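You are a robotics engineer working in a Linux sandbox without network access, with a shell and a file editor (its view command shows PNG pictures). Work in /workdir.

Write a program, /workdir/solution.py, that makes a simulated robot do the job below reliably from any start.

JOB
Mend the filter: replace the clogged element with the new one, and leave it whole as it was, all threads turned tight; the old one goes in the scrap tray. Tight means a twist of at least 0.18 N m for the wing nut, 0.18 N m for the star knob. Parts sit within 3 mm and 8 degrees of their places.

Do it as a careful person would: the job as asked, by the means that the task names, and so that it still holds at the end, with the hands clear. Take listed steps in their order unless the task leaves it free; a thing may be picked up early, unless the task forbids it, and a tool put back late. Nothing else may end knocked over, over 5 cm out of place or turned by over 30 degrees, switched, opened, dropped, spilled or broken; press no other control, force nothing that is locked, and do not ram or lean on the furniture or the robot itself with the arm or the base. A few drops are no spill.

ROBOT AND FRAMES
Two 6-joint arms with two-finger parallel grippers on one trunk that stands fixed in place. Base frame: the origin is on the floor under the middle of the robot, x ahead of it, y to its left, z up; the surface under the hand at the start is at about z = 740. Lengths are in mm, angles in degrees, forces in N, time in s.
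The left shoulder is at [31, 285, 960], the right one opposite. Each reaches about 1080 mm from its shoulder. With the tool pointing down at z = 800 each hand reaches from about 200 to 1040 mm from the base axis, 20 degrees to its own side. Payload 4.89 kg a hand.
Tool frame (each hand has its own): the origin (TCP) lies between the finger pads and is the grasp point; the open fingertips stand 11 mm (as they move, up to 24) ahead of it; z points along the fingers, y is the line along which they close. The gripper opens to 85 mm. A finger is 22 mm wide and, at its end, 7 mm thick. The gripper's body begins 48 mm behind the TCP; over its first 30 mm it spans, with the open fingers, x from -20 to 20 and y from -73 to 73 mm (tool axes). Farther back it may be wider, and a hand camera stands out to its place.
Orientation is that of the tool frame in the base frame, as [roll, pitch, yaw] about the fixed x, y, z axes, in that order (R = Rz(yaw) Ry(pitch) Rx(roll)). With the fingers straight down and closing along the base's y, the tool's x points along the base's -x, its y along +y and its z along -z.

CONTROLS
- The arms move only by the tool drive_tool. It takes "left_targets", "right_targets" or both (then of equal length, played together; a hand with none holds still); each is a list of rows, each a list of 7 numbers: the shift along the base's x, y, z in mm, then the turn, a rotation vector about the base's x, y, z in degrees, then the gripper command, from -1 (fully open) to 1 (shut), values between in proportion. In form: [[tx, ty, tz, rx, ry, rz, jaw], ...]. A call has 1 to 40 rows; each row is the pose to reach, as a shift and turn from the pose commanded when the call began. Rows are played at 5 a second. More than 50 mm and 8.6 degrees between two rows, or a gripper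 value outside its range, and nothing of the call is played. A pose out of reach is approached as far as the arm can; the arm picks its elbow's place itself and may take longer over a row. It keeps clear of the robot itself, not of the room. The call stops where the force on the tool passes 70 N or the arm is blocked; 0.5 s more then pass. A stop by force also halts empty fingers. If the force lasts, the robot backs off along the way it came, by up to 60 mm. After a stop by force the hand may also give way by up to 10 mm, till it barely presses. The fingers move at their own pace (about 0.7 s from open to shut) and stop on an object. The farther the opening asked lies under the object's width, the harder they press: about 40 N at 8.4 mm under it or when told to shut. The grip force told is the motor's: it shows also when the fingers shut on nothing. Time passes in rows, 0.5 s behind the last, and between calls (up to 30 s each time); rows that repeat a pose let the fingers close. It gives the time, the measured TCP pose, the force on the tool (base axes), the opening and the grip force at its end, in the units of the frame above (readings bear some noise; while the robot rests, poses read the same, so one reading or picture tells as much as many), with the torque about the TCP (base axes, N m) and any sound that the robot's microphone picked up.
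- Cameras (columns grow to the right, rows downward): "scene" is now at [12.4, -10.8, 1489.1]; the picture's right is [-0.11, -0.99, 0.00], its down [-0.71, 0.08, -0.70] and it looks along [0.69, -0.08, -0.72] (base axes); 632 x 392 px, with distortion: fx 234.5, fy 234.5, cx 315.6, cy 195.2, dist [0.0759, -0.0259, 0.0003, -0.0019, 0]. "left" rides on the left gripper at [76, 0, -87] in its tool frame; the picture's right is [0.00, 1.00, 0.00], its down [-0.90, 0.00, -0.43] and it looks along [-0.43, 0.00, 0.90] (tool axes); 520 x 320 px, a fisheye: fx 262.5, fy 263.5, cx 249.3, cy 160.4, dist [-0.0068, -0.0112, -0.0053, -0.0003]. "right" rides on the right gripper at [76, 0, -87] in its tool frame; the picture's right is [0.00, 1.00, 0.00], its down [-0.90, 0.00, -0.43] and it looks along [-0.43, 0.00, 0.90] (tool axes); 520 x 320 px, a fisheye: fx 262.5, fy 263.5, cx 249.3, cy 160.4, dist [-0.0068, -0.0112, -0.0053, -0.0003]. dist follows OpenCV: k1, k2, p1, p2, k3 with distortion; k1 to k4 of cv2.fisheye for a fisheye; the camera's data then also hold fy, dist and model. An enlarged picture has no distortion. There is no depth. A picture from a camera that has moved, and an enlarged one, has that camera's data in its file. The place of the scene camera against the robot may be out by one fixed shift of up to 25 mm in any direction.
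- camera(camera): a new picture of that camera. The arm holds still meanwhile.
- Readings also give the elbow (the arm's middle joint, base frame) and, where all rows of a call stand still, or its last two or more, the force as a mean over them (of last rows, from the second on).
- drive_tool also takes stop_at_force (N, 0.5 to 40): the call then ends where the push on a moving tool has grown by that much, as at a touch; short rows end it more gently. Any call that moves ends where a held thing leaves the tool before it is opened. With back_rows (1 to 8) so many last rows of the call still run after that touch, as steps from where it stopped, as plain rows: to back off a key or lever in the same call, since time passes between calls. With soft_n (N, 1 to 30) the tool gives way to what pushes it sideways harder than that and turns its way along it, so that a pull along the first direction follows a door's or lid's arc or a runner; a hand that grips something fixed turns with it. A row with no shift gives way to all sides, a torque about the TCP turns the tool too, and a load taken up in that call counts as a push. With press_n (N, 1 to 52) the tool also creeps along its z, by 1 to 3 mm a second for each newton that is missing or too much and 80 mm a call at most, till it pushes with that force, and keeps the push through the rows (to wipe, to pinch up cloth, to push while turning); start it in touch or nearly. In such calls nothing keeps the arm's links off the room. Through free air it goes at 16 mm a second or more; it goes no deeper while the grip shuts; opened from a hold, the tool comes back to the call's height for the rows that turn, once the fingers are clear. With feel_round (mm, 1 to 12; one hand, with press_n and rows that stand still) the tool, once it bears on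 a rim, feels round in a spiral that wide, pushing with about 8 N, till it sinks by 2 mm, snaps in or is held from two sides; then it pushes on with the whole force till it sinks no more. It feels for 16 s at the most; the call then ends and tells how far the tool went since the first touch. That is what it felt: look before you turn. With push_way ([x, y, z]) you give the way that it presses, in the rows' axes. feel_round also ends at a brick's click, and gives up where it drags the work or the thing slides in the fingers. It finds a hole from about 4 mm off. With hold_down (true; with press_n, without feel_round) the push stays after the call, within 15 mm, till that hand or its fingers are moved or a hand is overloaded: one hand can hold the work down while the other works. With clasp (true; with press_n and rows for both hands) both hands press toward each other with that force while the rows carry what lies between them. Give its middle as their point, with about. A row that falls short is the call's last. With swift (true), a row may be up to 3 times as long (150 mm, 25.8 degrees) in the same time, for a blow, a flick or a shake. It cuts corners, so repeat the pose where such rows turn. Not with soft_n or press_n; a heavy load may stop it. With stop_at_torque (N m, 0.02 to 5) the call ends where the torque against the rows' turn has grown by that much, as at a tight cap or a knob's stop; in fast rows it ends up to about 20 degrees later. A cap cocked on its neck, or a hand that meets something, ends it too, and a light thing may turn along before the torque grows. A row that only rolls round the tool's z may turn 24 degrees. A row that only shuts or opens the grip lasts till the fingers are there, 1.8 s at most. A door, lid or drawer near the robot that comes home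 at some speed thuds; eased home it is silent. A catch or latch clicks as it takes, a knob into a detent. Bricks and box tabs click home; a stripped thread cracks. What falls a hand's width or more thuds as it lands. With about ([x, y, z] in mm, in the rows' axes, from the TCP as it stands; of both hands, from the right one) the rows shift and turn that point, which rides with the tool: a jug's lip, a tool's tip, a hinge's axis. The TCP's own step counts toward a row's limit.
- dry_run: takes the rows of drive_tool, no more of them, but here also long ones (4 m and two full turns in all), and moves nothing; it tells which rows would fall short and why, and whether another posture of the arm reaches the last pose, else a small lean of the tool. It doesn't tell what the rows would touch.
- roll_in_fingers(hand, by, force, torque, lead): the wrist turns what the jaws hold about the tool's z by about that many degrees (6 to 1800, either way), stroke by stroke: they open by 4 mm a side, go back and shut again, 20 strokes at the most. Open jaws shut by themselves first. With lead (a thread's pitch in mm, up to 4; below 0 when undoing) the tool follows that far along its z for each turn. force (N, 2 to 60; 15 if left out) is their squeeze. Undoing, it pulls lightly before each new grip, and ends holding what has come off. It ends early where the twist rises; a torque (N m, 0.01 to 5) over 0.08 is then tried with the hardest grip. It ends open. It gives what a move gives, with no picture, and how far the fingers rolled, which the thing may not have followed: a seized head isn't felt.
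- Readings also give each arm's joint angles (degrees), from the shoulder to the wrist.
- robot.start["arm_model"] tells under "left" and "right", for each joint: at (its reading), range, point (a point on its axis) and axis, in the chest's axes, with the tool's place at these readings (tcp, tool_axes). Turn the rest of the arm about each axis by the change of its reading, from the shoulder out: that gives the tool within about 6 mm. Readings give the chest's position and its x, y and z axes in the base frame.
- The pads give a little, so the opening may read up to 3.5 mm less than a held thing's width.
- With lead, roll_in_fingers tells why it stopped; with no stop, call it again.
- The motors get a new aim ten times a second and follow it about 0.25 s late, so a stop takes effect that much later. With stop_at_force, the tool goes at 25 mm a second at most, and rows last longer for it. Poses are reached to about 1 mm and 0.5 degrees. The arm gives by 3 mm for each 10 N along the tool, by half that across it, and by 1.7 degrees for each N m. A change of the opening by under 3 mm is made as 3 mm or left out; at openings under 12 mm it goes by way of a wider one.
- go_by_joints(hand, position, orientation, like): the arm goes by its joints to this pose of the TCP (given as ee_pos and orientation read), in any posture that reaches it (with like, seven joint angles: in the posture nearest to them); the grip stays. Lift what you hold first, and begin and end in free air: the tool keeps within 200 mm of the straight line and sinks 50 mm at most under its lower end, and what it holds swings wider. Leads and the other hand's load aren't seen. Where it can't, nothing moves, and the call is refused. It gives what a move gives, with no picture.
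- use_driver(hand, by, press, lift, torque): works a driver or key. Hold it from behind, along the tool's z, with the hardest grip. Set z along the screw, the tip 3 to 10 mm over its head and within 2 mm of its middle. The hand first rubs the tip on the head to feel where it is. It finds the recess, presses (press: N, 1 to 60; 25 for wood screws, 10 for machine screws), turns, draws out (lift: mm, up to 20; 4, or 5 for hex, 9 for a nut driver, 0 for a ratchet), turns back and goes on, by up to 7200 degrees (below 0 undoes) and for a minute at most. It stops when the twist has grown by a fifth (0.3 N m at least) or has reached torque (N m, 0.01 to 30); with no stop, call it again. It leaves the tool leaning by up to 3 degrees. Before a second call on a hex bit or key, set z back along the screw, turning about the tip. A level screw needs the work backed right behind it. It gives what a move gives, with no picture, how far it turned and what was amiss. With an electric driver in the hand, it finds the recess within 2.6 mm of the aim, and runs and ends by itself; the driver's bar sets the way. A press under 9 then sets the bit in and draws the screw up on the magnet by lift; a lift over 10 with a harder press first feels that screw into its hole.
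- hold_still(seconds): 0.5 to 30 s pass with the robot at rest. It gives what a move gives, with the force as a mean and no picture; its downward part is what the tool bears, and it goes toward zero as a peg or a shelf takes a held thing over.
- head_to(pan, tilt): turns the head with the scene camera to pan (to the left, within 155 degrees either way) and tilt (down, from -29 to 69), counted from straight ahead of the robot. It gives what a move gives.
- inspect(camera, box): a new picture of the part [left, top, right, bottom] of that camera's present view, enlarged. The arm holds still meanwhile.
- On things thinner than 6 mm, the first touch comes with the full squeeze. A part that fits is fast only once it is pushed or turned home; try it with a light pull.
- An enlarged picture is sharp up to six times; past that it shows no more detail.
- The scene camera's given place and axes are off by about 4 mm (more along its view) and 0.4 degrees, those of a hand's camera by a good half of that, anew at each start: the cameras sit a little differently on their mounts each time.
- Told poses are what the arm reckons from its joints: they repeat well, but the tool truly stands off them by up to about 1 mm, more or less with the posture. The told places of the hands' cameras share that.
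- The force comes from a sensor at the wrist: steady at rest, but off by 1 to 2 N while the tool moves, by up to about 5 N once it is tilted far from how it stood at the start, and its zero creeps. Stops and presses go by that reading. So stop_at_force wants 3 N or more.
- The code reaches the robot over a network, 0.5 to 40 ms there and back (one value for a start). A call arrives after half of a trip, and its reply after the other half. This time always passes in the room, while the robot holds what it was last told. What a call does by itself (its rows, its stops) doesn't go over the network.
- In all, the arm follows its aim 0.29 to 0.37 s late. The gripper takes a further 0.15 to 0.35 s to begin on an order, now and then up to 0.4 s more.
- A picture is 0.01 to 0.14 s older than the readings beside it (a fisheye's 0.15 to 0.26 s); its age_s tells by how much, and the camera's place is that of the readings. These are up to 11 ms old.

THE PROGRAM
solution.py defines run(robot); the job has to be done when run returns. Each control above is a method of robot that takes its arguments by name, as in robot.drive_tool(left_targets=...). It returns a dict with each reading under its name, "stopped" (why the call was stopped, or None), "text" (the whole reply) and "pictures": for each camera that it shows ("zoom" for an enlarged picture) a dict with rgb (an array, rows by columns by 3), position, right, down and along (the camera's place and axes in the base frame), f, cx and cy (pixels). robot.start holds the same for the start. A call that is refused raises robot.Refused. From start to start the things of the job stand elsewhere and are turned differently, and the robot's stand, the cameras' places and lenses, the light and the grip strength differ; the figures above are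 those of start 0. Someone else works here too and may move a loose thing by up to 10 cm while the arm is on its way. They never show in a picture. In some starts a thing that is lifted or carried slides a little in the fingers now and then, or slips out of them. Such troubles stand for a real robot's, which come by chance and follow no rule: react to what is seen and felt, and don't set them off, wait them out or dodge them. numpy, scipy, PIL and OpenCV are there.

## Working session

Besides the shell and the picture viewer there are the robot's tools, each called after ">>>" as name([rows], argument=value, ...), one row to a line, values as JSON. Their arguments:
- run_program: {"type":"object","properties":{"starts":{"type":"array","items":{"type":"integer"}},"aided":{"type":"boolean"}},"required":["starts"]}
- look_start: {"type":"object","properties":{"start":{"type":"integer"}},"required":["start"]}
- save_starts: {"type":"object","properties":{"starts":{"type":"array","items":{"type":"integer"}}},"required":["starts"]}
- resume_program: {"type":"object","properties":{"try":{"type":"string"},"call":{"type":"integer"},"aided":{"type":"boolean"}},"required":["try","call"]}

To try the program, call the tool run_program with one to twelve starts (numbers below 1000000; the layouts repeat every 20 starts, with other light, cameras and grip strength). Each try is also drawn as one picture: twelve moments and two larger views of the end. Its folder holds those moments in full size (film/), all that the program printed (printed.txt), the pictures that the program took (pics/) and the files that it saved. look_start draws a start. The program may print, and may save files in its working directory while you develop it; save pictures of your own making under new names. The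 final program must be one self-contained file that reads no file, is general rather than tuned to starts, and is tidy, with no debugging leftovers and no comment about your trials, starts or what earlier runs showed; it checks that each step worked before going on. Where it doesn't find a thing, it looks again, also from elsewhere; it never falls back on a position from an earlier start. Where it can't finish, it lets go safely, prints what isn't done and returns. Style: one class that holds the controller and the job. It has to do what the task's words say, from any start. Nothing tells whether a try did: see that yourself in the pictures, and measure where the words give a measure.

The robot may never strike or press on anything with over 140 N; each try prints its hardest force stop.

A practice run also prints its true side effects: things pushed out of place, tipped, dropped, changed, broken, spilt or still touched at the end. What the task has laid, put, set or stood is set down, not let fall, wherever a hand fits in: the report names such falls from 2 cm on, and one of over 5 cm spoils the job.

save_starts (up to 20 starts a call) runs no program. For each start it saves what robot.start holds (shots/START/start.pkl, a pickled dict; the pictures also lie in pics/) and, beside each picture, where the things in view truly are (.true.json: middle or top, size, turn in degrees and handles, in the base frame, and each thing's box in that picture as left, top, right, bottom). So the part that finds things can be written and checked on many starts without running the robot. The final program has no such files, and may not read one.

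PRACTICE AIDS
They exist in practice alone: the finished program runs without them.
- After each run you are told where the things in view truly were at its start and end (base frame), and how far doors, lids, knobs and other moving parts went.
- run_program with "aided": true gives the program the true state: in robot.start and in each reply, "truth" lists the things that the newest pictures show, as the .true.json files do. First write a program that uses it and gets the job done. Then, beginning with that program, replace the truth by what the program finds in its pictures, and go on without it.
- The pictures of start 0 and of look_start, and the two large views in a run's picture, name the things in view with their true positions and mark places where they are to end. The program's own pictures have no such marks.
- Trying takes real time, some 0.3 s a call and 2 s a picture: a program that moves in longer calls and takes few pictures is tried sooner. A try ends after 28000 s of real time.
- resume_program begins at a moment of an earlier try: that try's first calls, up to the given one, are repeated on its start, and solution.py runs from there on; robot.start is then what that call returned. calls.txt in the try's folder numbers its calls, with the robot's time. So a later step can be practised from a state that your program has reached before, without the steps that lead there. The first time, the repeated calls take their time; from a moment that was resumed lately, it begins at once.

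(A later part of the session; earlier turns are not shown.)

```bash
cd /workdir && ls && ls dev src runs && wc -l src/*.py && cat dev/build.py
```

```text
dev
pics
runs
shots
solution.py
src
src_v1
start0
summ.py
dev:
b2.py
b3.py
base.py
build.py
cam0.npy
dims.py
dims2.py
dims3.py
dims4.py
dims5.py
e1.py
ed.py
harness.py
lib.py
mont.py
ortho.py
sumry.py
t1.py
t2.py
t3.py
t4.py
t_leaf.py
util.py
vis.py
x_topple.py

runs:
002_start0
003_start0
004_start0
005_start0
006_start0
007_start0
008_start0
009_start1
009_start10
009_start11
009_start12
009_start2
009_start3
009_start4
009_start5
009_start6
009_start7
009_start8
009_start9
010_start0
011_start0
012_start0
013_start0
014_start0
015_start0
015_start14
016_start14
017_start14
018_start0
019_start1
019_start12
019_start2
019_start3
019_start4
019_start9
020_start1
021_start4
022_start4
023_start1
024_start1

src:
a_vision.py
b_things.py
c_arms.py
d_job.py
  318 src/a_vision.py
  126 src/b_things.py
   92 src/c_arms.py
  661 src/d_job.py
 1197 total
import sys,glob,zlib,base64
"""build.py clean | dev [state.pkl|-] [extra.py]"""
s=''.join(open(f).read() for f in sorted(glob.glob('/workdir/src/*.py')))
if sys.argv[1]!='clean':
    h=open('/workdir/dev/harness.py').read()
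    if len(sys.argv)>2 and sys.argv[2]!='-': h=h.replace('RESUME = None','RESUME = %r'%base64.b64encode(zlib.compress(open(sys.argv[2],'rb').read())).decode())
    if len(sys.argv)>3: h+=open(sys.argv[3]).read()
    s+=h
compile(s,'solution.py','exec'); open('/workdir/solution.py','w').write(s); print(len(s.split('\n')),'lines')
```

```bash
cd /workdir && cat src/a_vision.py src/b_things.py
```

```text
"""Mend the filter: take it apart, scrap the clogged element, fit the new one and screw it together.

Lengths are in mm and angles in degrees. A pose is a 4 x 4 matrix in the base frame; a part's origin is
the middle of its foot. An aim is a tool pose as (x, y, z, yaw, lean): at yaw and lean 0 the fingers
point down with the camera on the robot's side, and a lean tips the hand's body away from its camera.
"""

import itertools
import math
from types import SimpleNamespace

import cv2
import numpy as np
from scipy.optimize import least_squares
from scipy.spatial import cKDTree
from scipy.spatial.transform import Rotation

UP = np.array([0.0, 0.0, 1.0])
TIP = 24.0  # the fingertips, ahead of the TCP


# ---------------------------------------------------------------- poses

def turn(axes, degrees):
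    return Rotation.from_euler(axes, degrees, degrees=True).as_matrix()


def pose_of(position, rotation=np.eye(3)):
    pose = np.zeros(np.broadcast_shapes(np.shape(position)[:-1], rotation.shape[:-2]) + (4, 4))
    pose[..., :3, :3], pose[..., :3, 3], pose[..., 3, 3] = rotation, position, 1
    return pose


def placed(pose, points):
    """Points of a thing's own frame, for one pose of it or for each of many."""
    origin = pose[:3, 3] if pose.ndim == 2 else pose[:, None, :3, 3]
    return points @ np.swapaxes(pose[..., :3, :3], -1, -2) + origin


def tool_pose(aim):
    aim = np.asarray(aim, float)
    return pose_of(aim[..., :3], turn("yz", aim[..., [4, 3]]) * [-1, 1, -1])


def aim_with(aim, z=None, yaw=None):
    return np.array([aim[0], aim[1], aim[2] if z is None else z, aim[3] if yaw is None else yaw, aim[4]])


def aim_for(grip, place, yaw):
    """The aim at which a part stands upright on a place, if grip is its pose in the tool frame."""
    aim = np.array([0, 0, 0, yaw, math.degrees(math.atan2(grip[0, 2], -grip[2, 2]))])
    aim[:3] = place - placed(tool_pose(aim), grip[:3, 3])
    return aim


def steps_between(a, b, shift=45.0, swing=7.5):
    count = math.ceil(max(1, math.dist(a[:3], b[:3]) / shift, math.dist(a[3:], b[3:]) / swing))
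    return a + np.outer(np.arange(1, count + 1) / count, b - a)


def wrap(angle, period=360):
    return (angle + period / 2) % period - period / 2


def heading(pose):
    return math.degrees(math.atan2(-pose[0, 1], pose[1, 1]))


def tilt_of(pose):
    return math.degrees(math.acos(np.clip(pose[2, 2], -1, 1)))


def apart(a, b):
    return math.dist(a[:2], b[:2])


def ring(radius, z, count):
    angle = np.linspace(0, 2 * np.pi, count, endpoint=False)
    return np.stack([radius * np.cos(angle), radius * np.sin(angle), np.full(count, float(z))], -1)


def grid(centre, reach, step):
    offsets = np.arange(-reach, reach + 1e-6, step)
    return np.stack(np.meshgrid(offsets, offsets, [0.0], indexing="ij"), -1)[:, :, 0] + centre


# ---------------------------------------------------------------- shapes

def edges_along(corners, spacing):
    """Pairs of close points along a line of straight edges: a point, and which way the edge runs."""
    pairs = []
    for a, b in zip(np.array(corners[:-1], float), np.array(corners[1:], float)):
        length = np.linalg.norm(b - a)
        count = max(1, round(length / spacing))
        points = a + np.outer((np.arange(count) + 0.5) / count, b - a)
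        pairs.append(np.stack([points, points + 0.2 * (b - a) / length], 1))
    return np.concatenate(pairs)


def lobe_depth(points, lobes):
    """How far a star's six lobes stand out from its mean radius at these points."""
    x, y, z = np.moveaxis(points, -1, 0)
    return lobes * np.cos(6 * np.arctan2(y, x)) * (np.hypot(x, y) > 11)


def section_image(corners):
    """A shape's section, drawn a little thin at ten pixels to the millimetre."""
    image = cv2.fillPoly(np.zeros((1300, 500), np.uint8), [np.int32(np.array(corners) * 10 + 5)], 1)
    return cv2.erode(image, np.ones((3, 3), np.uint8))


def turned_shape(profile, rims, lobes=0.0, wing=None):
    """A part turned from a profile of (radius, height), with the rims on it that show as edges."""
    radius, height = np.max(profile + (wing or []), 0) + [lobes, 0]
    edges = []
    for r, z in rims:
        points = ring(r, z, round(8 * math.sqrt(r) * (1.5 if lobes else 1)))
        pairs = np.stack([points, points @ turn("z", 1).T], 1)
        edges.append(pairs + pairs * [1, 1, 0] * lobe_depth(pairs, lobes)[..., None] / r)
    for side in (-1, 1) if wing else ():
        edges += [edges_along([(side * r, y, z) for r, z in wing], 2.5) for y in (-2, 2)]
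        edges += [edges_along([(side * r, -2, z), (side * r, 2, z)], 2) for r, z in wing[1:-1]]
    walls = [(a, b) for a, b in zip(profile, profile[1:]) if b[1] - a[1] > 5 and not (lobes and a[0] > 11)]
    skin = edges_along([(r, 0, z) for r, z in profile + (wing or [])], 12)[:, 0]
    cloud = np.concatenate([ring(r + lobes, z, 3 + int(r / 2)) for r, _, z in skin])
    return SimpleNamespace(edges=np.concatenate(edges), walls=walls, lobes=lobes, radius=radius, height=height,
                           body=section_image(profile), wing=section_image(wing) if wing else None,
                           middle=UP * height / 2, size=math.hypot(radius, height / 2), cloud=cloud)


def flat_shape(lines, faces, spacing):
    """A thing given by lines of straight edges, and by faces as (corner, side, other side)."""
    cloud = np.concatenate([[np.add(corner, np.multiply(a, u) + np.multiply(b, v))
                             for u in np.linspace(0, 1, 2 + int(np.linalg.norm(a) / 14))
                             for v in np.linspace(0, 1, 2 + int(np.linalg.norm(b) / 14))]
                            for corner, a, b in faces])
    radius, height = np.hypot(cloud[:, 0], cloud[:, 1]).max(), cloud[:, 2].max()
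    return SimpleNamespace(edges=np.concatenate([edges_along(line, spacing) for line in lines]), body=None,
                           radius=radius, height=height, middle=UP * height / 2,
                           size=math.hypot(radius, height / 2), cloud=cloud)


def inside(shape, points):
    def within(section, r):
        return section[np.clip(points[..., 2] * 10 + 5.5, 0, 1299).astype(int),
                       np.clip(r * 10 + 5.5, 0, 499).astype(int)] > 0

    solid = within(shape.body, np.hypot(points[..., 0], points[..., 1]) - lobe_depth(points, shape.lobes))
    if shape.wing is not None:
        solid |= within(shape.wing, abs(points[..., 0])) & (abs(points[..., 1]) < 1.85)
    return solid


def outline(shape, eye):
    """The edges and the sides of a shape that are seen from a point in its own frame."""
    if shape.body is None:
        return shape.edges
    edges = [shape.edges]
    for (r0, z0), (r1, z1) in shape.walls:
        cosine = (r0 + (r1 - r0) / (z1 - z0) * (eye[2] - z0)) / max(math.hypot(*eye[:2]), 1e-6)
        for side in (-1, 1) if abs(cosine) < 1 else ():
            way = turn("z", math.degrees(math.atan2(eye[1], eye[0]) + side * math.acos(cosine)))[:, 0]
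            edges.append(edges_along([way * r0 + UP * z0, way * r1 + UP * z1], 3 + r0 / 8))
    edges = np.concatenate(edges)
    rays = eye - edges[:, 0]
    rays /= np.linalg.norm(rays, axis=1, keepdims=True)
    steps = np.geomspace(0.8, 2 * shape.size, 50)
    return edges[~inside(shape, edges[:, :1] + steps[:, None] * rays[:, None]).any(1)]


# ---------------------------------------------------------------- pictures

def project(pic, points):
    """Pixels of base-frame points; far outside the picture for points behind the camera."""
    axes = np.array([pic["right"], pic["down"], pic["along"]], np.float32)
    x, y, z = np.moveaxis((points - pic["position"]).astype(np.float32) @ axes.T, -1, 0)
    r = np.maximum(np.hypot(x, y), 1e-6)
    k = [float(v) for v in pic.get("dist", [])]
    if pic.get("model") == "fisheye":
        angle = np.arctan2(r, z)
        a2 = np.minimum(angle * angle, 1.5)
        gain = angle * (1 + a2 * (k[0] + a2 * (k[1] + a2 * (k[2] + a2 * k[3])))) / r
    else:
        gain = 1 / np.maximum(z, 1e-3 * r)
        if k:
            r2 = np.minimum((r * gain) ** 2, 3.0)
            gain = gain * (1 + r2 * (k[0] + r2 * k[1]))
    return np.stack([pic["cx"] + pic["f"] * gain * x, pic["cy"] + pic.get("fy", pic["f"]) * gain * y], -1)


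def moved(pic, change):
    """A picture whose camera's place is changed by a rigid motion."""
    axes = {name: change[:3, :3] @ pic[name] for name in ("right", "down", "along")}
    return dict(pic, position=placed(change, pic["position"]), **axes)


def sample(image, pixels):
    """Bilinear values of an image at pixels of any shape; zero outside."""
    flat = np.clip(pixels.reshape(-1, 2), -9, 9999).astype(np.float32)
    count = len(flat)
    values = cv2.remap(image, np.resize(flat, (-(-count // 512), 512, 2)), None, cv2.INTER_LINEAR)
    return values.reshape((-1,) + image.shape[2:])[:count].reshape(pixels.shape[:-1] + image.shape[2:])


def in_view(pic, points):
    """Whether points lie in the picture and clear of the fingers of the hand that took it."""
    pixels = project(pic, points)
    seen = ((pixels > 2) & (pixels < np.array(pic["rgb"].shape[1::-1]) - 3)).all(-1)
    if "tool" in pic:
        to_tool = np.linalg.inv(pic["tool"])
        eye = placed(to_tool, pic["position"])
        rays = placed(to_tool, points) - eye
        length = np.linalg.norm(rays, axis=-1, keepdims=True)
        steps = np.arange(60, 180, 3.0)
        x, y, z = np.moveaxis(eye + (rays / length)[..., None, :] * steps[:, None], -1, 0)
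        depth = abs(y) - pic["opening"] / 2
        finger = (abs(x) < np.where(z < -18, 20, 12)) & (z < TIP) & (depth < 10 + TIP - z)
        seen &= ~(finger & ((depth > 0.3) | (z < -45)) & (steps < length - 1)).any(-1)
    return seen


def edge_strength(pic, blur, pixels, normals):
    """How much more the picture changes along the normals than square to them."""
    if ("edges", blur) not in pic:
        level = cv2.GaussianBlur(np.sqrt(pic["rgb"].astype(np.float32) / 255 + 0.02), (0, 0), blur)
        gx = cv2.Sobel(level, cv2.CV_32F, 1, 0, scale=blur / 8)
        gy = cv2.Sobel(level, cv2.CV_32F, 0, 1, scale=blur / 8)
        pic["edges", blur] = np.dstack([(gx * gx).mean(2), (gx * gy).mean(2), (gy * gy).mean(2)])
    xx, xy, yy = np.moveaxis(sample(pic["edges", blur], pixels), -1, 0)
    nx, ny = normals[..., 0], normals[..., 1]
    normal = xx * nx * nx + 2 * xy * nx * ny + yy * ny * ny
    return np.sqrt(np.maximum(normal - 3 * (xx + yy - normal), 0))


def across(pic, edges):
    """Pixels of edge points, and the edges' unit normals in the picture."""
    pixels = project(pic, edges)
    along = pixels[..., 1, :] - pixels[..., 0, :]
    along /= np.maximum(np.hypot(along[..., :1], along[..., 1:]), 1e-9)
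    return pixels[..., 0, :], along[..., ::-1] * np.float32([-1, 1])


def edge_score(pic, blur, edges):
    """From 0 to 1: how well the picture shows these edges."""
    strength = edge_strength(pic, blur, *across(pic, edges))
    return (strength / (strength + 0.012)).mean(-1)


def nearest_edges(pic, pixels, normals, reach):
    """How far along each normal the next edge of the picture lies, and how clear it is."""
    offsets = np.arange(-reach, reach + 0.1, 0.5)
    strength = edge_strength(pic, 1.2, pixels[:, None] + offsets[:, None] * normals[:, None], normals[:, None])
    before, here, after = strength[:, :-2], strength[:, 1:-1], strength[:, 2:]
    clear = here / (here + 0.012) * (here >= before) * (here > after) * np.exp(-(offsets[1:-1] / reach) ** 2)
    peak = offsets[1:-1] + np.clip(0.25 * (before - after) / np.minimum(before - 2 * here + after, -1e-9), -0.3, 0.3)
    best = np.arange(len(pixels)), clear.argmax(1)
    return peak[best], clear[best]


def seen_edges(pic, shape, pose):
    edges = outline(shape, placed(np.linalg.inv(pose), pic["position"]))
    return edges[in_view(pic, placed(pose, edges[:, 0]))]


def nudged(shape, pose, axes, change):
    """Poses shifted along the axes, and turned about them through the shape's middle."""
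    middle = placed(pose, shape.middle)
    rotation = Rotation.from_rotvec(change[..., 3:] @ axes.T, degrees=True).as_matrix()
    return pose_of(middle + change[..., :3] @ axes.T + rotation @ (pose[:3, 3] - middle), rotation @ pose[:3, :3])


def rough_fit(pic, shape, guess, spread, axes):
    """Breeds poses round a guess in ever sharper views; gives the best with its score."""
    edges = seen_edges(pic, shape, guess)
    if len(edges) < 20:
        return guess, 0.0
    points = edges[np.linspace(0, len(edges) - 1, min(len(edges), 110)).astype(int)].reshape(-1, 3)
    size = pic["f"] * shape.size / np.linalg.norm(placed(guess, shape.middle) - pic["position"])
    rng = np.random.default_rng(0)
    crowd = rng.uniform(-1, 1, (1500, 6)) * spread * np.sqrt(rng.random((1500, 1)))
    for blur in np.repeat(np.maximum(1.2, np.round(size / np.array([18, 30, 50, 90]))), 2):
        poses = nudged(shape, guess, axes, crowd)
        scores = edge_score(pic, blur, placed(poses, points).reshape(len(crowd), -1, 2, 3))
        order = np.argsort(-scores)[:30]
        a, b, c = crowd[order][rng.integers(30, size=(3, 400))]
        brood = a + 0.5 * (b - c) + rng.normal(size=a.shape) * spread * blur / size
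        crowd = np.vstack([crowd[order], np.clip(brood, -1.3 * spread, 1.3 * spread)])
    return poses[order[0]], scores[order[0]]


def fine_fit(pic, shape, pose, spread, axes):
    """Draws a shape's edges onto the nearest ones of the picture; gives the pose and its score."""
    free = np.eye(6)[spread > 0]
    for reach in (5, 4, 3, 2):
        edges = seen_edges(pic, shape, pose)
        if len(edges) < 20:
            return pose, 0.0
        pixels, normals = across(pic, placed(pose, edges))
        offsets, clear = nearest_edges(pic, pixels, normals, reach)
        slopes = np.stack([((project(pic, placed(nudged(shape, pose, axes, 0.1 * way), edges[:, 0])) - pixels)
                            * normals).sum(1) / 0.1 for way in free], 1)
        change = np.zeros(len(free))
        for _ in range(5):
            weights = clear ** 2 / (1 + ((slopes @ change - offsets) / (reach / 4)) ** 2)
            change = np.linalg.solve((slopes.T * weights) @ slopes + np.diag(2 / (free @ spread) ** 2),
                                     (slopes.T * weights) @ offsets)
        pose = nudged(shape, pose, axes, change @ free)
    return pose, edge_score(pic, 1.2, placed(pose, edges))


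def fit(pic, shape, guesses, spread, axes=np.eye(3)):
    """The best pose of a shape near any of the guesses, and its score from 0 to 1.

    spread says how far it may be from them: three shifts along the axes and three turns about them.
    """
    spread = np.array(spread, float)
    rough = sorted((rough_fit(pic, shape, guess, spread, axes) for guess in guesses), key=lambda r: -r[1])
    return max((fine_fit(pic, shape, pose, spread, axes) for pose, _ in rough[:3]), key=lambda r: r[1])


# ---------------------------------------------------------------- the things

STUD = 179.0  # the stud's tip, over the bench
TRAY_FLOOR = 4.0

KNOB = turned_shape(
    [(3.3, 0), (9, 0), (9, 14), (15.5, 14), (16.46, 15.1), (16.46, 24.1), (14.73, 26), (0, 26), (0, 14), (3.3, 14)],
    [(3.3, 0), (9, 0), (16.46, 15.1), (16.46, 24.1), (14.73, 26)], lobes=1.92)
HOOD = turned_shape(
    [(0, 0), (44.8, 0), (44.8, 100), (16.9, 110), (16.9, 126), (0, 126)],
    [(44.8, 0), (45, 80), (45, 88), (44.8, 100), (16.9, 110), (16.9, 126), (3.55, 126)])
NUT = turned_shape(
    [(4.3, 0), (7.95, 0), (7.95, 10.6), (7.55, 11), (5.2, 11), (4.3, 10.1)],
    [(4.3, 0), (7.95, 0), (7.95, 10.6), (7.55, 11), (5.2, 11), (4.3, 10.1)],
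    wing=[(7.9, 2.1), (16.9, 8.1), (19.4, 16), (16.9, 20), (11.9, 19), (6.4, 11)])
PLATE = turned_shape(
    [(4.7, 0), (16.5, 0), (16.5, 5), (27.8, 5), (27.8, 8.3), (10.85, 8.3), (10.85, 20.4), (4.7, 20.4)],
    [(4.7, 0), (16.5, 0), (27.8, 5), (27.8, 8.3), (10.85, 8.3), (10.85, 20.4), (4.7, 20.4)])
ELEMENT = turned_shape(
    [(17.3, 0), (28.85, 0), (28.85, 63), (27.85, 64), (18.3, 64), (17.3, 63)],
    [(17.3, 0), (28.85, 1), (28.85, 57.3), (28.85, 63), (27.85, 64), (18.3, 64), (17.3, 63), (17.3, 58)])
HOUSING = turned_shape(
    [(0, 0), (99, 0), (99, 10), (90, 40), (4, 45), (4, STUD), (0, STUD)], [(52, 45)])
TRAY = flat_shape(
    [[(-x, -y, 30), (x, -y, 30), (x, y, 30), (-x, y, 30), (-x, -y, 30)] for x, y in ((75, 60), (71, 56))],
    [((-75, -60, 30), (150, 0, 0), (0, 120, 0))], 6)
LEAFLET = flat_shape(
    [[(-210, -96, 0), (-210, 54, 265), (210, 54, 265), (210, -96, 0),
      (-210, -96, 0), (-210, 96, 0), (210, 96, 0), (210, -96, 0)]],
    [((-210, -96, 0), (420, 0, 0), (0, 150, 265)), ((-210, 96, 0), (420, 0, 0), (0, -42, 200))]
    + [((x, -96, 0), (0, 192, 0), (0, 0, 40)) for x in (-210, 210)], 45)


def new_thing(name, shape, marks=(), period=0):
    """marks: its patches of colour as (tint, height, radius). period: the turn after which it looks the same."""
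    return SimpleNamespace(name=name, shape=shape, marks=marks, period=period, pose=None, lost=False, missed_at=[])


def new_part(name, shape, marks, seat, grip, width, opening, pinch, falls, leans=(0,), period=0, pitch=0, travel=0):
    """A thing that is handled.

    seat: its foot over the bench when fitted. grip: the TCP over its foot. travel: its thread's length.
    falls: the ways it may lie, as (spin, tilt). pinch: where it is held then, as (height, width).
    """
    part = new_thing(name, shape, marks, period)
    grips = [np.linalg.inv(tool_pose([lean / 3, 0, grip, 0, lean])) for lean in leans]
    vars(part).update(seat=seat, grips=grips, width=width, opening=opening, pinch=pinch, falls=falls,
                      pitch=pitch, travel=travel)
    return part


def lowest(shape, poses):
    return placed(poses, shape.edges[:, 0])[..., 2].min(-1)


def is_fallen(part):
    return tilt_of(part.pose) > 30


# ---------------------------------------------------------------- searching

def ramp(value, low, high):
    return np.clip((value - low) / (high - low), 0, 1).astype(np.float32)


def tints(pic):
    """Maps from 0 to 1 of the colours that the things have, with the colour cast taken out."""
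    if "tints" not in pic:
        rgb = pic["rgb"].astype(np.float32) / 255
        top, low = rgb.max(2), rgb.min(2)
        grey = (top - low < 0.25 * top) & (top > 0.15) & (top < 0.97)
        if grey.mean() > 0.02:
            cast = np.median(rgb[grey] / rgb[grey].mean(1, keepdims=True), 0)
            rgb = np.where(low[..., None] > 0.95, rgb, rgb / cast).astype(np.float32)
        hue, saturation, value = cv2.split(cv2.cvtColor(rgb, cv2.COLOR_RGB2HSV))
        hue = wrap(hue)
        vivid = ramp(saturation, 0.15, 0.33) * ramp(value, 0.1, 0.2)
        pic["tints"] = {
            "red": vivid * ramp(hue, -22, -12) * ramp(hue, 12, 7),
            "orange": vivid * ramp(hue, 6, 11) * ramp(hue, 40, 31),
            "yellow": vivid * ramp(hue, 26, 34) * ramp(hue, 72, 62),
            "dark": ramp(value / np.percentile(value, 75), 0.75, 0.5),
        }
    return pic["tints"]


def sightings(pic, thing, centre, reach):
    """Places round a centre where a picture seems to show a thing standing, the likeliest first."""
    step = 4
    places = grid(centre, reach, step)
    likeness = 1.0
    for tint, z, radius in thing.marks:
        patch = sample(tints(pic)[tint], project(pic, places + UP * z))
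        near, far = (cv2.GaussianBlur(patch, (0, 0), scale * radius / step) for scale in (0.5, 1.5))
        likeness = likeness * np.maximum(near - far, 0)
    if not thing.marks:
        blur = max(2, round(3 * pic["f"] / (pic["position"][2] - centre[2])))
        likeness = np.array([edge_score(pic, blur, row[:, None, None] + thing.shape.edges[::4]) for row in places])
    peaks = (likeness == cv2.dilate(likeness, np.ones((13, 13)))) & (likeness > 0.1 ** max(len(thing.marks), 1))
    return places[peaks][np.argsort(-likeness[peaks])]


def standing_poses(thing, place):
    """Upright poses of a thing on a place, turned every way that makes it look different."""
    return [pose_of(place, turn("z", yaw)) for yaw in range(0, thing.period or 1, 30)]


def lying_poses(part, place):
    """The poses in which a part may lie with its middle over a place."""
    shape = part.shape
    rotations = [turn("zyz", [*fall, yaw]) for fall in part.falls for yaw in range(0, 360, 30)]
    return [pose_of(place - rotation @ shape.middle * [1, 1, 0] - UP * lowest(shape, pose_of(0 * UP, rotation)),
                    rotation) for rotation in rotations]


def best_leaflet(pics, centre, reach, step, yaws):
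    """The pose round a centre at which these pictures best show the leaflet, and its score."""
    places = grid(centre, reach, step).astype(np.float32)
    scores = np.zeros((len(yaws),) + places.shape[:2], np.float32)
    for (i, yaw), pic in itertools.product(enumerate(yaws), pics):
        score = edge_score(pic, 2.0, places[:, :, None, None] + np.float32(LEAFLET.edges @ turn("z", yaw).T))
        scores[i] += score if "tool" in pic else cv2.dilate(score, np.ones((2 * round(15 / step) + 1,) * 2))
    i, j, k = np.unravel_index(scores.argmax(), scores.shape)
    return pose_of(places[j, k], turn("z", yaws[i])), scores.max() / len(pics)
```

```bash
cd /workdir && cat src/c_arms.py
```

```text
# ---------------------------------------------------------------- the arms

OPEN = 85.0
ROLL = 167.0  # how far the wrist is rolled to either side
UPPER_ARM, FOREARM, WRIST, HAND = 425.0, 392.0, 100.0, 242.0
HAND_BALLS = [(0, 0, -70, 28), (0, 0, -100, 42), (0, 0, -145, 46), (0, 0, -195, 48),
              (82, 0, -103, 32), (45, 0, -118, 26), (-50, 0, -120, 28)]


def new_hand(side, start):
    joints = start["arm_model"][side]
    tool = pose_of(start[f"{side}_ee_pos"], turn("xyz", start[f"{side}_orientation"]))
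    shoulder = np.add(joints["point"][0], start["chest position"])
    hand = SimpleNamespace(
        side=side, shoulder=shoulder, rest=np.array([480, 1.07 * shoulder[1], 1190, 0, 0]),
        offset=np.subtract(joints["point"][5], joints["point"][0]) @ joints["axis"][1],
        lens=moved(start["pictures"][side], np.linalg.inv(tool)), mount=np.eye(4),
        sent=tool, opening=OPEN, hover=0.0, load=None, grip=None)
    hand.aim = aim_of(hand, tool)
    return hand


def facing(hand, points):
    """The heading of the arm's plane when its wrist is over these points."""
    x, y = np.moveaxis(points[..., :2] - hand.shoulder[:2], -1, 0)
    return np.degrees(np.arctan2(y, x) - np.arcsin(np.clip(hand.offset / np.hypot(x, y), -1, 1)))


def aim_of(hand, tool):
    ahead = facing(hand, placed(tool, -HAND * UP))
    return np.array([*tool[:3, 3], ahead + wrap(heading(tool) - ahead),
                     math.degrees(math.atan2(tool[2, 0], -tool[2, 2]))])


def arm_balls(hand, aims):
    """Middles and radii of balls that cover the arm, hand and load at each aim, and the reach left to spare."""
    tools = tool_pose(aims)
    knuckle = tools[:, :3, 3] - HAND * tools[:, :3, 2]
    ahead = facing(hand, knuckle)
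    sideways = turn("z", ahead[:, None])[:, :, 1]
    outward = np.cross(tools[:, :3, 2], sideways)
    inner = knuckle - WRIST * outward / np.linalg.norm(outward, axis=1, keepdims=True)
    wrist = inner - hand.offset * sideways
    span = np.linalg.norm(wrist - hand.shoulder, axis=1, keepdims=True)
    way = (wrist - hand.shoulder) / span
    along = (span ** 2 + UPPER_ARM ** 2 - FOREARM ** 2) / (2 * span)
    elbow = hand.shoulder + along * way + np.sqrt(np.maximum(UPPER_ARM ** 2 - along ** 2, 0)) * np.cross(way, sideways)
    links = [(hand.shoulder + hand.offset * sideways, elbow + hand.offset * sideways, 62, 8),
             (elbow, wrist, 48, 9), (wrist, inner, 54, 3), (inner, knuckle, 54, 3)]
    half = (hand.load.width if hand.load else hand.opening) / 2
    balls = HAND_BALLS + [(0, side * y, z, radius) for side in (-1, 1) for y, z, radius in
                          ((half + 4, 12, 12), (half + 7, -8, 13), (half + 12, -30, 20), (half / 2 + 30, -58, 24))]
    if hand.load:
        balls += [(*point, 3) for point in placed(hand.grip, hand.load.shape.cloud)]
    balls = np.array(balls, float)
    middles = np.concatenate([np.linspace(a, b, count, axis=1) for a, b, _, count in links]
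                             + [placed(tools, balls[:, :3])], 1)
    radii = np.concatenate([[radius] * count for _, _, radius, count in links] + [balls[:, 3]])
    roll = np.degrees(np.arctan2((outward * tools[:, :3, 1]).sum(1), -(outward * tools[:, :3, 0]).sum(1)))
    roll = aims[:, 3] - ahead + wrap(-roll - aims[:, 3] + ahead)
    spare = np.min([UPPER_ARM + FOREARM - 8 - span[:, 0], span[:, 0] - 230, 5 * (174 - abs(roll))], 0)
    return middles, radii, spare


def routes(start, goal):
    """Ways from one aim to another that go up, across and down; short and level ones first."""
    ways, top = [], max(start[2], goal[2])
    for lift, (z0, z1) in itertools.product(range(0, 300, 30), [(top, top), (start[2], goal[2])]):
        up, over = aim_with(start, z0 + lift), aim_with(goal, z1 + lift)
        for by in [0 * UP, *ring(120, 0, 6), *ring(240, 0, 6)]:
            bend = [(up + over) / 2 + [*by, 0, 0]] if by.any() else []
            ways.append((2 * lift + 2 * np.linalg.norm(by) + 70 * (z0 != z1), [start, up, *bend, over, goal]))
    return [way for _, way in sorted(ways, key=lambda entry: entry[0])]


def tipping(hand, part, side, lean, end_lean, swing):
    """Aims that pinch a fallen part from one side or the other, and lean and swing it over the bench where it lies."""
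    top = part.pose[:3, 2]
    bench = lowest(part.shape, part.pose)
    aim = np.array([0, 0, 0, math.degrees(math.atan2(-side * top[1], -side * top[0])), lean])
    fingers = tool_pose(aim)
    point = placed(part.pose, UP * part.pinch[0])
    corner = placed(fingers, np.array([(x, 0, TIP) for x in (-11, 11)]))[:, 2].min()
    aim[:3] = point - fingers[:3, 2] * max(12, (point[2] + corner - bench - 1) / fingers[2, 2])
    aim = aim_of(hand, tool_pose(aim))
    aims = steps_between(aim, aim + [0, 0, 0, swing, end_lean - lean], swing=5)
    poses = tool_pose(aims) @ np.linalg.inv(tool_pose(aim)) @ part.pose
    aims[:, :2] += (placed(part.pose, part.shape.middle) - placed(poses, part.shape.middle[None])[:, 0])[:, :2]
    aims[:, 2] += bench + 3 - lowest(part.shape, poses)
    return np.vstack([aim, aims])
```

```bash
cd /workdir && sed -n 1,380p src/d_job.py
```

```text
# ---------------------------------------------------------------- the job

SEEN = 0.4  # the least score of a fit that is believed where a thing is expected
FOUND = 0.48  # and anywhere else
MARGIN = 35.0  # kept between a travelling arm and all else
TIGHT = 0.38  # N m
ATTEMPTS = 9


class FilterMender:
    """Works the two arms to change the filter's element."""

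    def __init__(self, robot):
        self.robot = robot
        self.readings = dict(robot.start)
        self.hands = [new_hand(side, robot.start) for side in ("left", "right")]
        self.main = None  # the hand that does the fine work on the stud
        self.views = [dict(robot.start["pictures"]["scene"])]
        self.fresh = {}  # each hand's wide view since the last move
        self.blocked = []  # places where a part did not go down
        self.axis = np.array([700.0, 0.0, 740.0])  # the stud's foot on the bench; a guess until it is found
        self.knob = new_part("star knob", KNOB, [("red", 18, 17)], seat=166, grip=31, width=32.5, opening=54,
                             pinch=(20, 35), falls=[(0, 58), (30, 62), (30, 179)],
                             period=60, pitch=1.0, travel=6.5)
        self.hood = new_part("hood", HOOD, [("dark", 80, 45)], seat=40, grip=135.5, width=34, opening=58,
                             pinch=(127, 34), falls=[(0, 90)], leans=(0, -12))
        self.nut = new_part("wing nut", NUT, [("yellow", 10, 12)], seat=120, grip=25.7, width=16, opening=50,
                            pinch=(14, 38), falls=[(90, 124), (72, 90), (108, 90)],
                            period=180, pitch=1.25, travel=7.2)
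        self.plate = new_part("retaining plate", PLATE, [], seat=99, grip=35, width=22, opening=48,
                              pinch=(6.5, 56), falls=[(0, 145), (0, 179)])
        self.old, self.new = (
            new_part(name, ELEMENT, [(tint, 42, 29)], seat=40, grip=63, width=58, opening=80,
                     pinch=(48, 58), falls=[(0, 90)], leans=(25, -25))
            for name, tint in (("clogged element", "dark"), ("new element", "orange")))
        self.tray = new_thing("scrap tray", TRAY, [("red", 15, 65)], period=180)
        self.housing = new_thing("housing", HOUSING)
        self.leaflet = new_thing("leaflet", LEAFLET)
        self.parts = [self.knob, self.hood, self.nut, self.plate, self.old, self.new]
        self.things = self.parts + [self.tray, self.housing, self.leaflet]

    # ------------------------------------------------------------ driving

    def reading(self, hand, name):
        return np.array(self.readings[f"{hand.side}_{name}"], float)

    def tool(self, hand):
        return pose_of(self.reading(hand, "ee_pos"), turn("xyz", self.reading(hand, "orientation")))

    def play(self, hand, aims, openings=None, **guard):
        """Drives a hand through aims in one call; gives whether the guard ended it."""
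        poses = tool_pose(aims)
        openings = np.broadcast_to(hand.opening if openings is None else openings, len(aims))
        turns = Rotation.from_matrix(poses[:, :3, :3] @ hand.sent[:3, :3].T).as_rotvec(degrees=True)
        turns[:, 2] = np.unwrap(turns[:, 2], period=360)
        rows = np.column_stack([poses[:, :3, 3] - hand.sent[:3, 3], turns, 1 - 2 * openings / OPEN])
        reply = self.robot.drive_tool(**{f"{hand.side}_targets": rows.tolist()}, **guard)
        self.readings.update(reply)
        self.fresh = {}
        hand.aim, hand.sent, hand.opening = np.array(aims[-1]), poses[-1], openings[-1]
        stop = reply["stopped"] or ("the arm fell short" if "out of reach" in reply["text"] else None)
        if stop is None:
            return False
        reached = aim_of(hand, self.tool(hand))
        if guard and "asked" in stop:
            hand.aim = aim_with(hand.aim, reached[2], reached[3])
            hand.sent = tool_pose(hand.aim)
            return True
        hand.aim, hand.sent = reached, self.tool(hand)
        raise RuntimeError(stop)

    def follow(self, hand, aims):
        for chunk in np.array_split(aims, math.ceil(len(aims) / 22)):
            self.play(hand, chunk)
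        hand.sent = self.tool(hand)

    def move(self, hand, corners):
        """Goes through free air by way of these aims, and comes to rest at the last."""
        legs = [[*steps_between(a, b), b] for a, b in zip([hand.aim, *corners], corners) if not np.allclose(a, b)]
        self.follow(hand, np.concatenate(legs + [[corners[-1]]]))

    def set_fingers(self, hand, opening):
        self.play(hand, [hand.aim] * 2, [hand.opening, opening])

    def lower(self, hand, z, step, force=5):
        """Goes straight down to z at the most; gives whether it touched something on the way."""
        aims = steps_between(hand.aim, aim_with(hand.aim, z), step)
        return any(self.play(hand, chunk, stop_at_force=force)
                   for chunk in np.array_split(aims, math.ceil(len(aims) / 40)))

    def touch_down(self, hand, z, beyond):
        """Goes down to meet something at z; a touch well above that is tried again more firmly."""
        touched = self.lower(hand, z - beyond, 3.5)
        if touched and hand.aim[2] > z + 2.5:
            touched = self.lower(hand, z - beyond - 10, 3.5, force=12)
        return touched

    def rise(self, hand):
        """Goes straight back up to the height from which the hand came down."""
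        if hand.aim[2] < hand.hover - 1:
            self.play(hand, [*steps_between(hand.aim, aim_with(hand.aim, hand.hover), 15)]
                      + [aim_with(hand.aim, hand.hover)] * 2)

    # ------------------------------------------------------------ planning

    def gauge(self, hand, other_aim, ignored=()):
        """A function that tells for aims how far the arm and its load stay off all else and the end of reach."""
        names = [thing.name for thing in (*ignored, hand.load) if thing]
        things = cKDTree(np.concatenate([np.zeros((1, 3))] + [
            placed(thing.pose, thing.shape.cloud) for thing in self.things
            if thing.pose is not None and thing.name not in names]))
        arm = cKDTree(arm_balls(self.other(hand), other_aim[None])[0][0])

        def room(aims):
            middles, radii, spare = arm_balls(hand, np.array(aims))
            gaps = np.minimum(things.query(middles, distance_upper_bound=200)[0], arm.query(middles)[0] - 70)
            over_bench = (middles[..., 2] - radii)[:, radii > 25] - self.axis[2]
            return np.min([(gaps - radii).min(1), over_bench.min(1), spare], 0)

        return room

    def other(self, hand):
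        return self.hands[hand is self.hands[0]]

    def travel(self, hand, goal):
        """Takes a hand to an aim along a clear way, with the other hand out of it."""
        other = self.other(hand)
        if goal is not hand.rest and not np.allclose(other.aim, other.rest):
            self.travel(other, other.rest)
        room = self.gauge(hand, other.aim)
        at_start, at_goal = room([hand.aim, goal])
        best, best_spare = None, -np.inf
        for way in routes(hand.aim, goal):
            aims = np.concatenate([steps_between(a, b, 15, 8) for a, b in zip(way, way[1:])])
            gone = np.cumsum(np.linalg.norm(np.diff(aims[:, :3], axis=0, prepend=[hand.aim[:3]]), axis=1))
            wanted = np.minimum(MARGIN, np.minimum(at_start + 0.3 * gone, at_goal + 0.3 * (gone[-1] - gone)))
            gaps = room(aims)
            spare = (gaps - wanted).min()
            if spare > best_spare and gaps.min() > min(at_start - 3, 3):
                best, best_spare = way, spare
            if best_spare > -3:
                break
        if best is None or at_goal < 0:
            raise RuntimeError(f"the {hand.side} hand has no clear way")
        self.move(hand, best[1:])
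        hand.hover = goal[2]

    def on_stud(self, place):
        return apart(place, self.axis) < 15

    def place_of(self, thing):
        """A thing's foot; or the bench under its middle, if it has fallen over."""
        if is_fallen(thing):
            return np.array([*placed(thing.pose, thing.shape.middle)[:2], self.axis[2]])
        return thing.pose[:3, 3]

    def hover_over(self, aim, place):
        """An aim raised so far that the hand, and a part it holds, are clear of what stands at a place."""
        return aim_with(aim, aim[2] + max(70, self.on_stud(place) * (self.axis[2] + STUD + 15 - place[2])))

    def best_aim(self, hand, part, pose, grip, step):
        """The aim that holds a part at a pose, turned by steps to leave room if need be; and that room."""
        place = pose[:3, 3]
        ignored = [part] + [thing for thing in self.things if thing.pose is not None
                            and thing is not self.leaflet and apart(thing.pose[:3, 3], place) < 15]
        room = self.gauge(hand, self.other(hand).rest, ignored)
        unturned = wrap(heading(pose) - heading(tool_pose(aim_for(grip, place, 0)) @ grip), part.period or 360)
        turns = step * np.arange(-(360 // step), 360 // step + 1)
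        aims = np.array([aim_for(grip, place, unturned + by) for by in turns])
        hovers = np.array([self.hover_over(aim, place) for aim in aims])
        rooms = np.min([room(aims), room((aims + hovers) / 2), room(hovers)], 0)
        best = np.argmax(np.minimum(rooms, 50) - 0.05 * abs(turns))
        return aims[best], rooms[best]

    def best_grip(self, hand, part, *places):
        """The way to hold a part that leaves a hand enough room at all these places, and that room."""
        rooms = [min(self.best_aim(hand, part, pose_of(place), grip, 30)[1] for place in places)
                 for grip in ([hand.grip] if hand.load is part else part.grips)]
        best = np.argmax(np.minimum(rooms, 40))
        return part.grips[best], rooms[best]

    def room_at(self, hand, part, *places):
        return self.best_grip(hand, part, *places)[1]

    def best_tipping(self, part, hands):
        """The hand and the aims that best bring a fallen part upright, or else swing its top toward the arm."""
        tilt, options = tilt_of(part.pose), []
        moves = [(1, lean, min(lean + tilt, 62)) for lean in (-40, -28, -15)] + [(1, 0, 0), (-1, 0, 0)]
        for hand in hands:
            room = self.gauge(hand, self.other(hand).rest, [part])
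            for (side, lean, end_lean), swing in itertools.product(moves, range(-180, 181, 30)):
                aims = tipping(hand, part, side, lean, end_lean, swing)
                gap = room([*aims, aims[0] + [0, 0, 70, 0, 0], aims[-1] + [0, 0, 70, 0, 0]]).min()
                gain = end_lean - lean or -abs(wrap(aims[-1, 3] + 90 * (1 - side) - facing(hand, aims[-1])))
                merit = gain + 0.5 * min(gap, 30) - 0.02 * abs(swing) + 12 * (hand is self.main)
                options.append((gap > 4, merit, hand, aims))
        clear, _, hand, aims = max(options, key=lambda option: option[:2])
        if not clear:
            raise RuntimeError(f"there is no room to stand the {part.name} up")
        return hand, aims

    def free_place(self, part, hands):
        """An open place on the bench near the filter, where these hands can set a part down and take it."""
        others = np.concatenate([placed(thing.pose, thing.shape.cloud) for thing in self.things
                                 if thing.pose is not None and thing is not part] + self.blocked)
        places = self.axis + np.concatenate([ring(radius, 0, 36) for radius in (170, 200, 230)])
        gaps = cKDTree(others[:, :2]).query(places[:, :2])[0] - part.shape.radius
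        stretch = np.mean([abs(np.linalg.norm(places - hand.shoulder, axis=1) - 650) for hand in hands], 0)
        merit = np.minimum(gaps, 80) - 0.15 * np.linalg.norm(places - self.axis, axis=1) - 0.05 * stretch
        for i in np.argsort(-merit):
            if gaps[i] > 25 and all(self.room_at(hand, part, places[i]) > 20 for hand in hands):
                return places[i]
        raise RuntimeError(f"there is no room to set the {part.name} down")

    # ------------------------------------------------------------ looking

    def picture(self, hand, point=None, size=0):
        """A picture of a hand's camera; enlarged round a point, if one is given."""
        tool = self.tool(hand)
        if point is None:
            pic = self.robot.camera(camera=hand.side)["pictures"][hand.side]
        else:
            point = placed(np.linalg.inv(tool), point)
            half = np.clip(hand.lens["f"] * size / math.dist(point, hand.lens["position"]), 40, 150)
            middle = np.clip(project(hand.lens, point), half, np.array(hand.lens["rgb"].shape[1::-1]) - half)
            box = np.concatenate([middle - half, middle + half]).astype(int).tolist()
            pic = self.robot.inspect(camera=hand.side, box=box)["pictures"]["zoom"]
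        pic = moved(pic, tool @ hand.mount @ np.linalg.inv(tool))
        return dict(pic, tool=tool, opening=self.reading(hand, "width"))

    def view(self, hand):
        if hand.side not in self.fresh:
            self.fresh[hand.side] = self.picture(hand)
            self.views.append(self.fresh[hand.side])
        return self.fresh[hand.side]

    def match(self, hand, thing, place, spread, least=SEEN):
        """The pose of a thing near a place, as a hand's camera shows it; None if it isn't there."""
        shape = thing.shape
        pic = self.picture(hand, place + shape.middle, shape.size + spread[0])
        fits = [fit(pic, shape, standing_poses(thing, place), [*spread, 18 if thing.period else 0])]
        if thing.lost and not self.on_stud(place):
            fits.append(fit(pic, shape, lying_poses(thing, place), [*spread[:2], 0, 9, 9, 18]))
        pose, score = max(fits, key=lambda entry: entry[1])
        return pose if score > least else None

    def hand_over(self, place, heights):
        """Takes a free hand over a place, at the first of these heights with room; gives it, or None."""
        for height, hand in itertools.product(heights, sorted(self.hands, key=lambda h: apart(h.shoulder, place))):
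            aim = np.array([*place[:2], self.axis[2] + height, 0, 0])
            if not hand.load and aim[0] > 330 and self.gauge(hand, self.other(hand).rest)([aim])[0] > MARGIN:
                hand.opening = OPEN
                self.travel(hand, aim)
                return hand
        return None

    def viewpoints(self, centre):
        """Yields the hands where they are, then one that has gone to each of many places round a centre."""
        yield from sorted(self.hands, key=lambda hand: math.dist(hand.aim[:3], centre))
        for by in [(0, 0, 0), *ring(170, 0, 4), *ring(340, 0, 6)]:
            hand = self.hand_over(centre + by, [420] if self.leaflet.pose is None else [280, 380])
            if hand:
                yield hand

    def is_plausible(self, thing, place, view):
        """Whether a sighting is within reach, new, and neither on nor behind a thing at least as big."""
        others = [other for other in self.things if other.pose is not None and other.name != thing.name
                  and other.shape.radius > 0.9 * thing.shape.radius and not (thing is self.old and other is self.tray)]
        sight = np.linspace(place + thing.shape.middle, view["position"], 150)
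        for other in others:
            if other is not self.leaflet and apart(place, self.place_of(other)) < 0.7 * other.shape.radius:
                return False
            if other is not self.housing and cKDTree(sight).query(placed(other.pose, other.shape.cloud))[0].min() < 9:
                return False
        return (place[0] > 300 and min(apart(place, hand.shoulder) for hand in self.hands) < 1040
                and in_view(view, place + UP * thing.shape.height))

    def search(self, thing, height=0):
        """Finds a thing that is on the bench, or at a height over it; first round its last place."""
        known = thing.pose is not None
        centre = self.place_of(thing) if known else self.axis
        spread = max(25, 0.55 * thing.shape.size)
        for hand in self.viewpoints(centre):
            view = self.view(hand)
            places = sorted(sightings(view, thing, self.axis + UP * height, 600),
                            key=lambda place: known and apart(place, centre) > 130)
            for place in itertools.islice((place for place in places if self.is_plausible(thing, place, view)), 3):
                pose = self.match(hand, thing, place, [spread, spread, 0, 0, 0], FOUND)
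                if pose is not None and all(apart(pose[:3, 3], missed) > 10 for missed in thing.missed_at):
                    thing.pose = pose
                    return
        thing.missed_at = []
        raise RuntimeError(f"the {thing.name} is not to be seen")

    def examine(self, hand, part):
        """Measures a part anew from close over its place."""
        place = self.place_of(part)
        pose = self.match(hand, part, place, [4, 4, 9, 0, 0] if self.on_stud(place) else [14, 14, 0, 0, 0])
        if pose is None and self.on_stud(place):
            pose = self.match(hand, part, place, [14, 14, 14, 8, 8], FOUND)
        if pose is None:
            part.lost = True
            raise RuntimeError(f"the {part.name} is not where it was")
        part.pose, part.missed_at = pose, []

    def locate(self, part):
        """Finds a lost part. A sighting that a close look doesn't bear out is passed over next time."""
        last_pose = part.pose
        self.search(part)
        part.missed_at.append(part.pose[:3, 3])
        try:
            hand = self.hand_over(self.place_of(part), part.shape.height + np.array([90, 160, 230, 300]))
            if hand is None:
                raise RuntimeError(f"the {part.name} seems to be out of reach")
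            self.examine(hand, part)
        except RuntimeError:
            part.pose = last_pose
            raise

    def check_grip(self, hand):
        """Measures how the load lies in the fingers, in which it may have slid or tipped."""
        part, tool = hand.load, self.tool(hand)
        if not self.holds(hand, part.width):
            raise RuntimeError(f"the {part.name} has left the hand")
        shape, twist = part.shape, 14 if part.period else 0
        pic = self.picture(hand, placed(tool @ hand.grip, shape.middle), shape.size + 12)
        guesses = [tool @ hand.grip @ pose_of([0, 0, 0], turn("z", by)) for by in {0, -1.5 * twist, 1.5 * twist}]
        level, level_score = fit(pic, shape, guesses, [0, 1.5, 14, 0, 0, twist], turn("z", heading(tool)))
        tipped, tipped_score = fit(pic, shape, [level, tool @ hand.grip], [8, 1, 8, 0, 15, twist], tool[:3, :3])
        pose, score = (tipped, tipped_score) if tipped_score > 1.06 * level_score else (level, level_score)
        if score > SEEN:
            hand.grip = np.linalg.inv(tool) @ pose
        return score > SEEN

    # ------------------------------------------------------------ getting ready

    def place_filter(self, axis):
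        self.axis = np.array(axis)
        self.housing.pose = pose_of(axis)
        for part in self.parts:
            if part is not self.new:
                part.pose = pose_of(self.axis + UP * part.seat)

    def survey(self):
        """Finds the filter, the leaflet that stands in the arms' way, the new element and the tray."""
        whole = new_thing("filter", HOOD, [("red", 145, 17), ("dark", 80, 45)])
        self.search(whole, self.hood.seat)
        self.place_filter(whole.pose[:3, 3] - UP * self.hood.seat)
        for hand in self.hands:
            self.view(hand)
        for hand in itertools.islice(self.viewpoints(self.axis), 1, 5):
            self.view(hand)
            pose, _ = best_leaflet(self.views, self.axis, 600, 15, np.arange(-180, 180, 7.5))
            pose, score = best_leaflet(self.views, pose[:3, 3], 24, 4, heading(pose) + np.arange(-8, 9))
            if score > 0.3:
                self.leaflet.pose = pose
                break
        self.search(self.new)
        self.search(self.tray)
        self.main = max(self.hands, key=self.fitness)

    def fitness(self, hand):
        """How well a hand is placed to work on the filter, and then to get the new element."""
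        at_filter = self.room_at(hand, self.knob, self.knob.pose[:3, 3])
        at_new = self.room_at(hand, self.new, self.new.pose[:3, 3], self.old.pose[:3, 3])
        return at_filter > 15, at_new > 15, min(at_filter, 2 * at_new)

    def calibrate(self):
        """Feels the knob's height and views it from all round, to learn where the stud and the camera are."""
        hand, knob = self.main, self.knob
        top = self.axis + UP * (knob.seat + KNOB.height)
        hand.opening, hand.mount = OPEN, np.eye(4)
        self.travel(hand, np.array([*top + 80 * UP, facing(hand, top), 0]))
        pose = self.match(hand, knob, top - UP * KNOB.height, [20, 20, 0, 0, 0])
        if pose is None:
            raise RuntimeError("the knob is not on the hood")
        top[:2] = pose[:2, 3]
        hand.opening = 0
```

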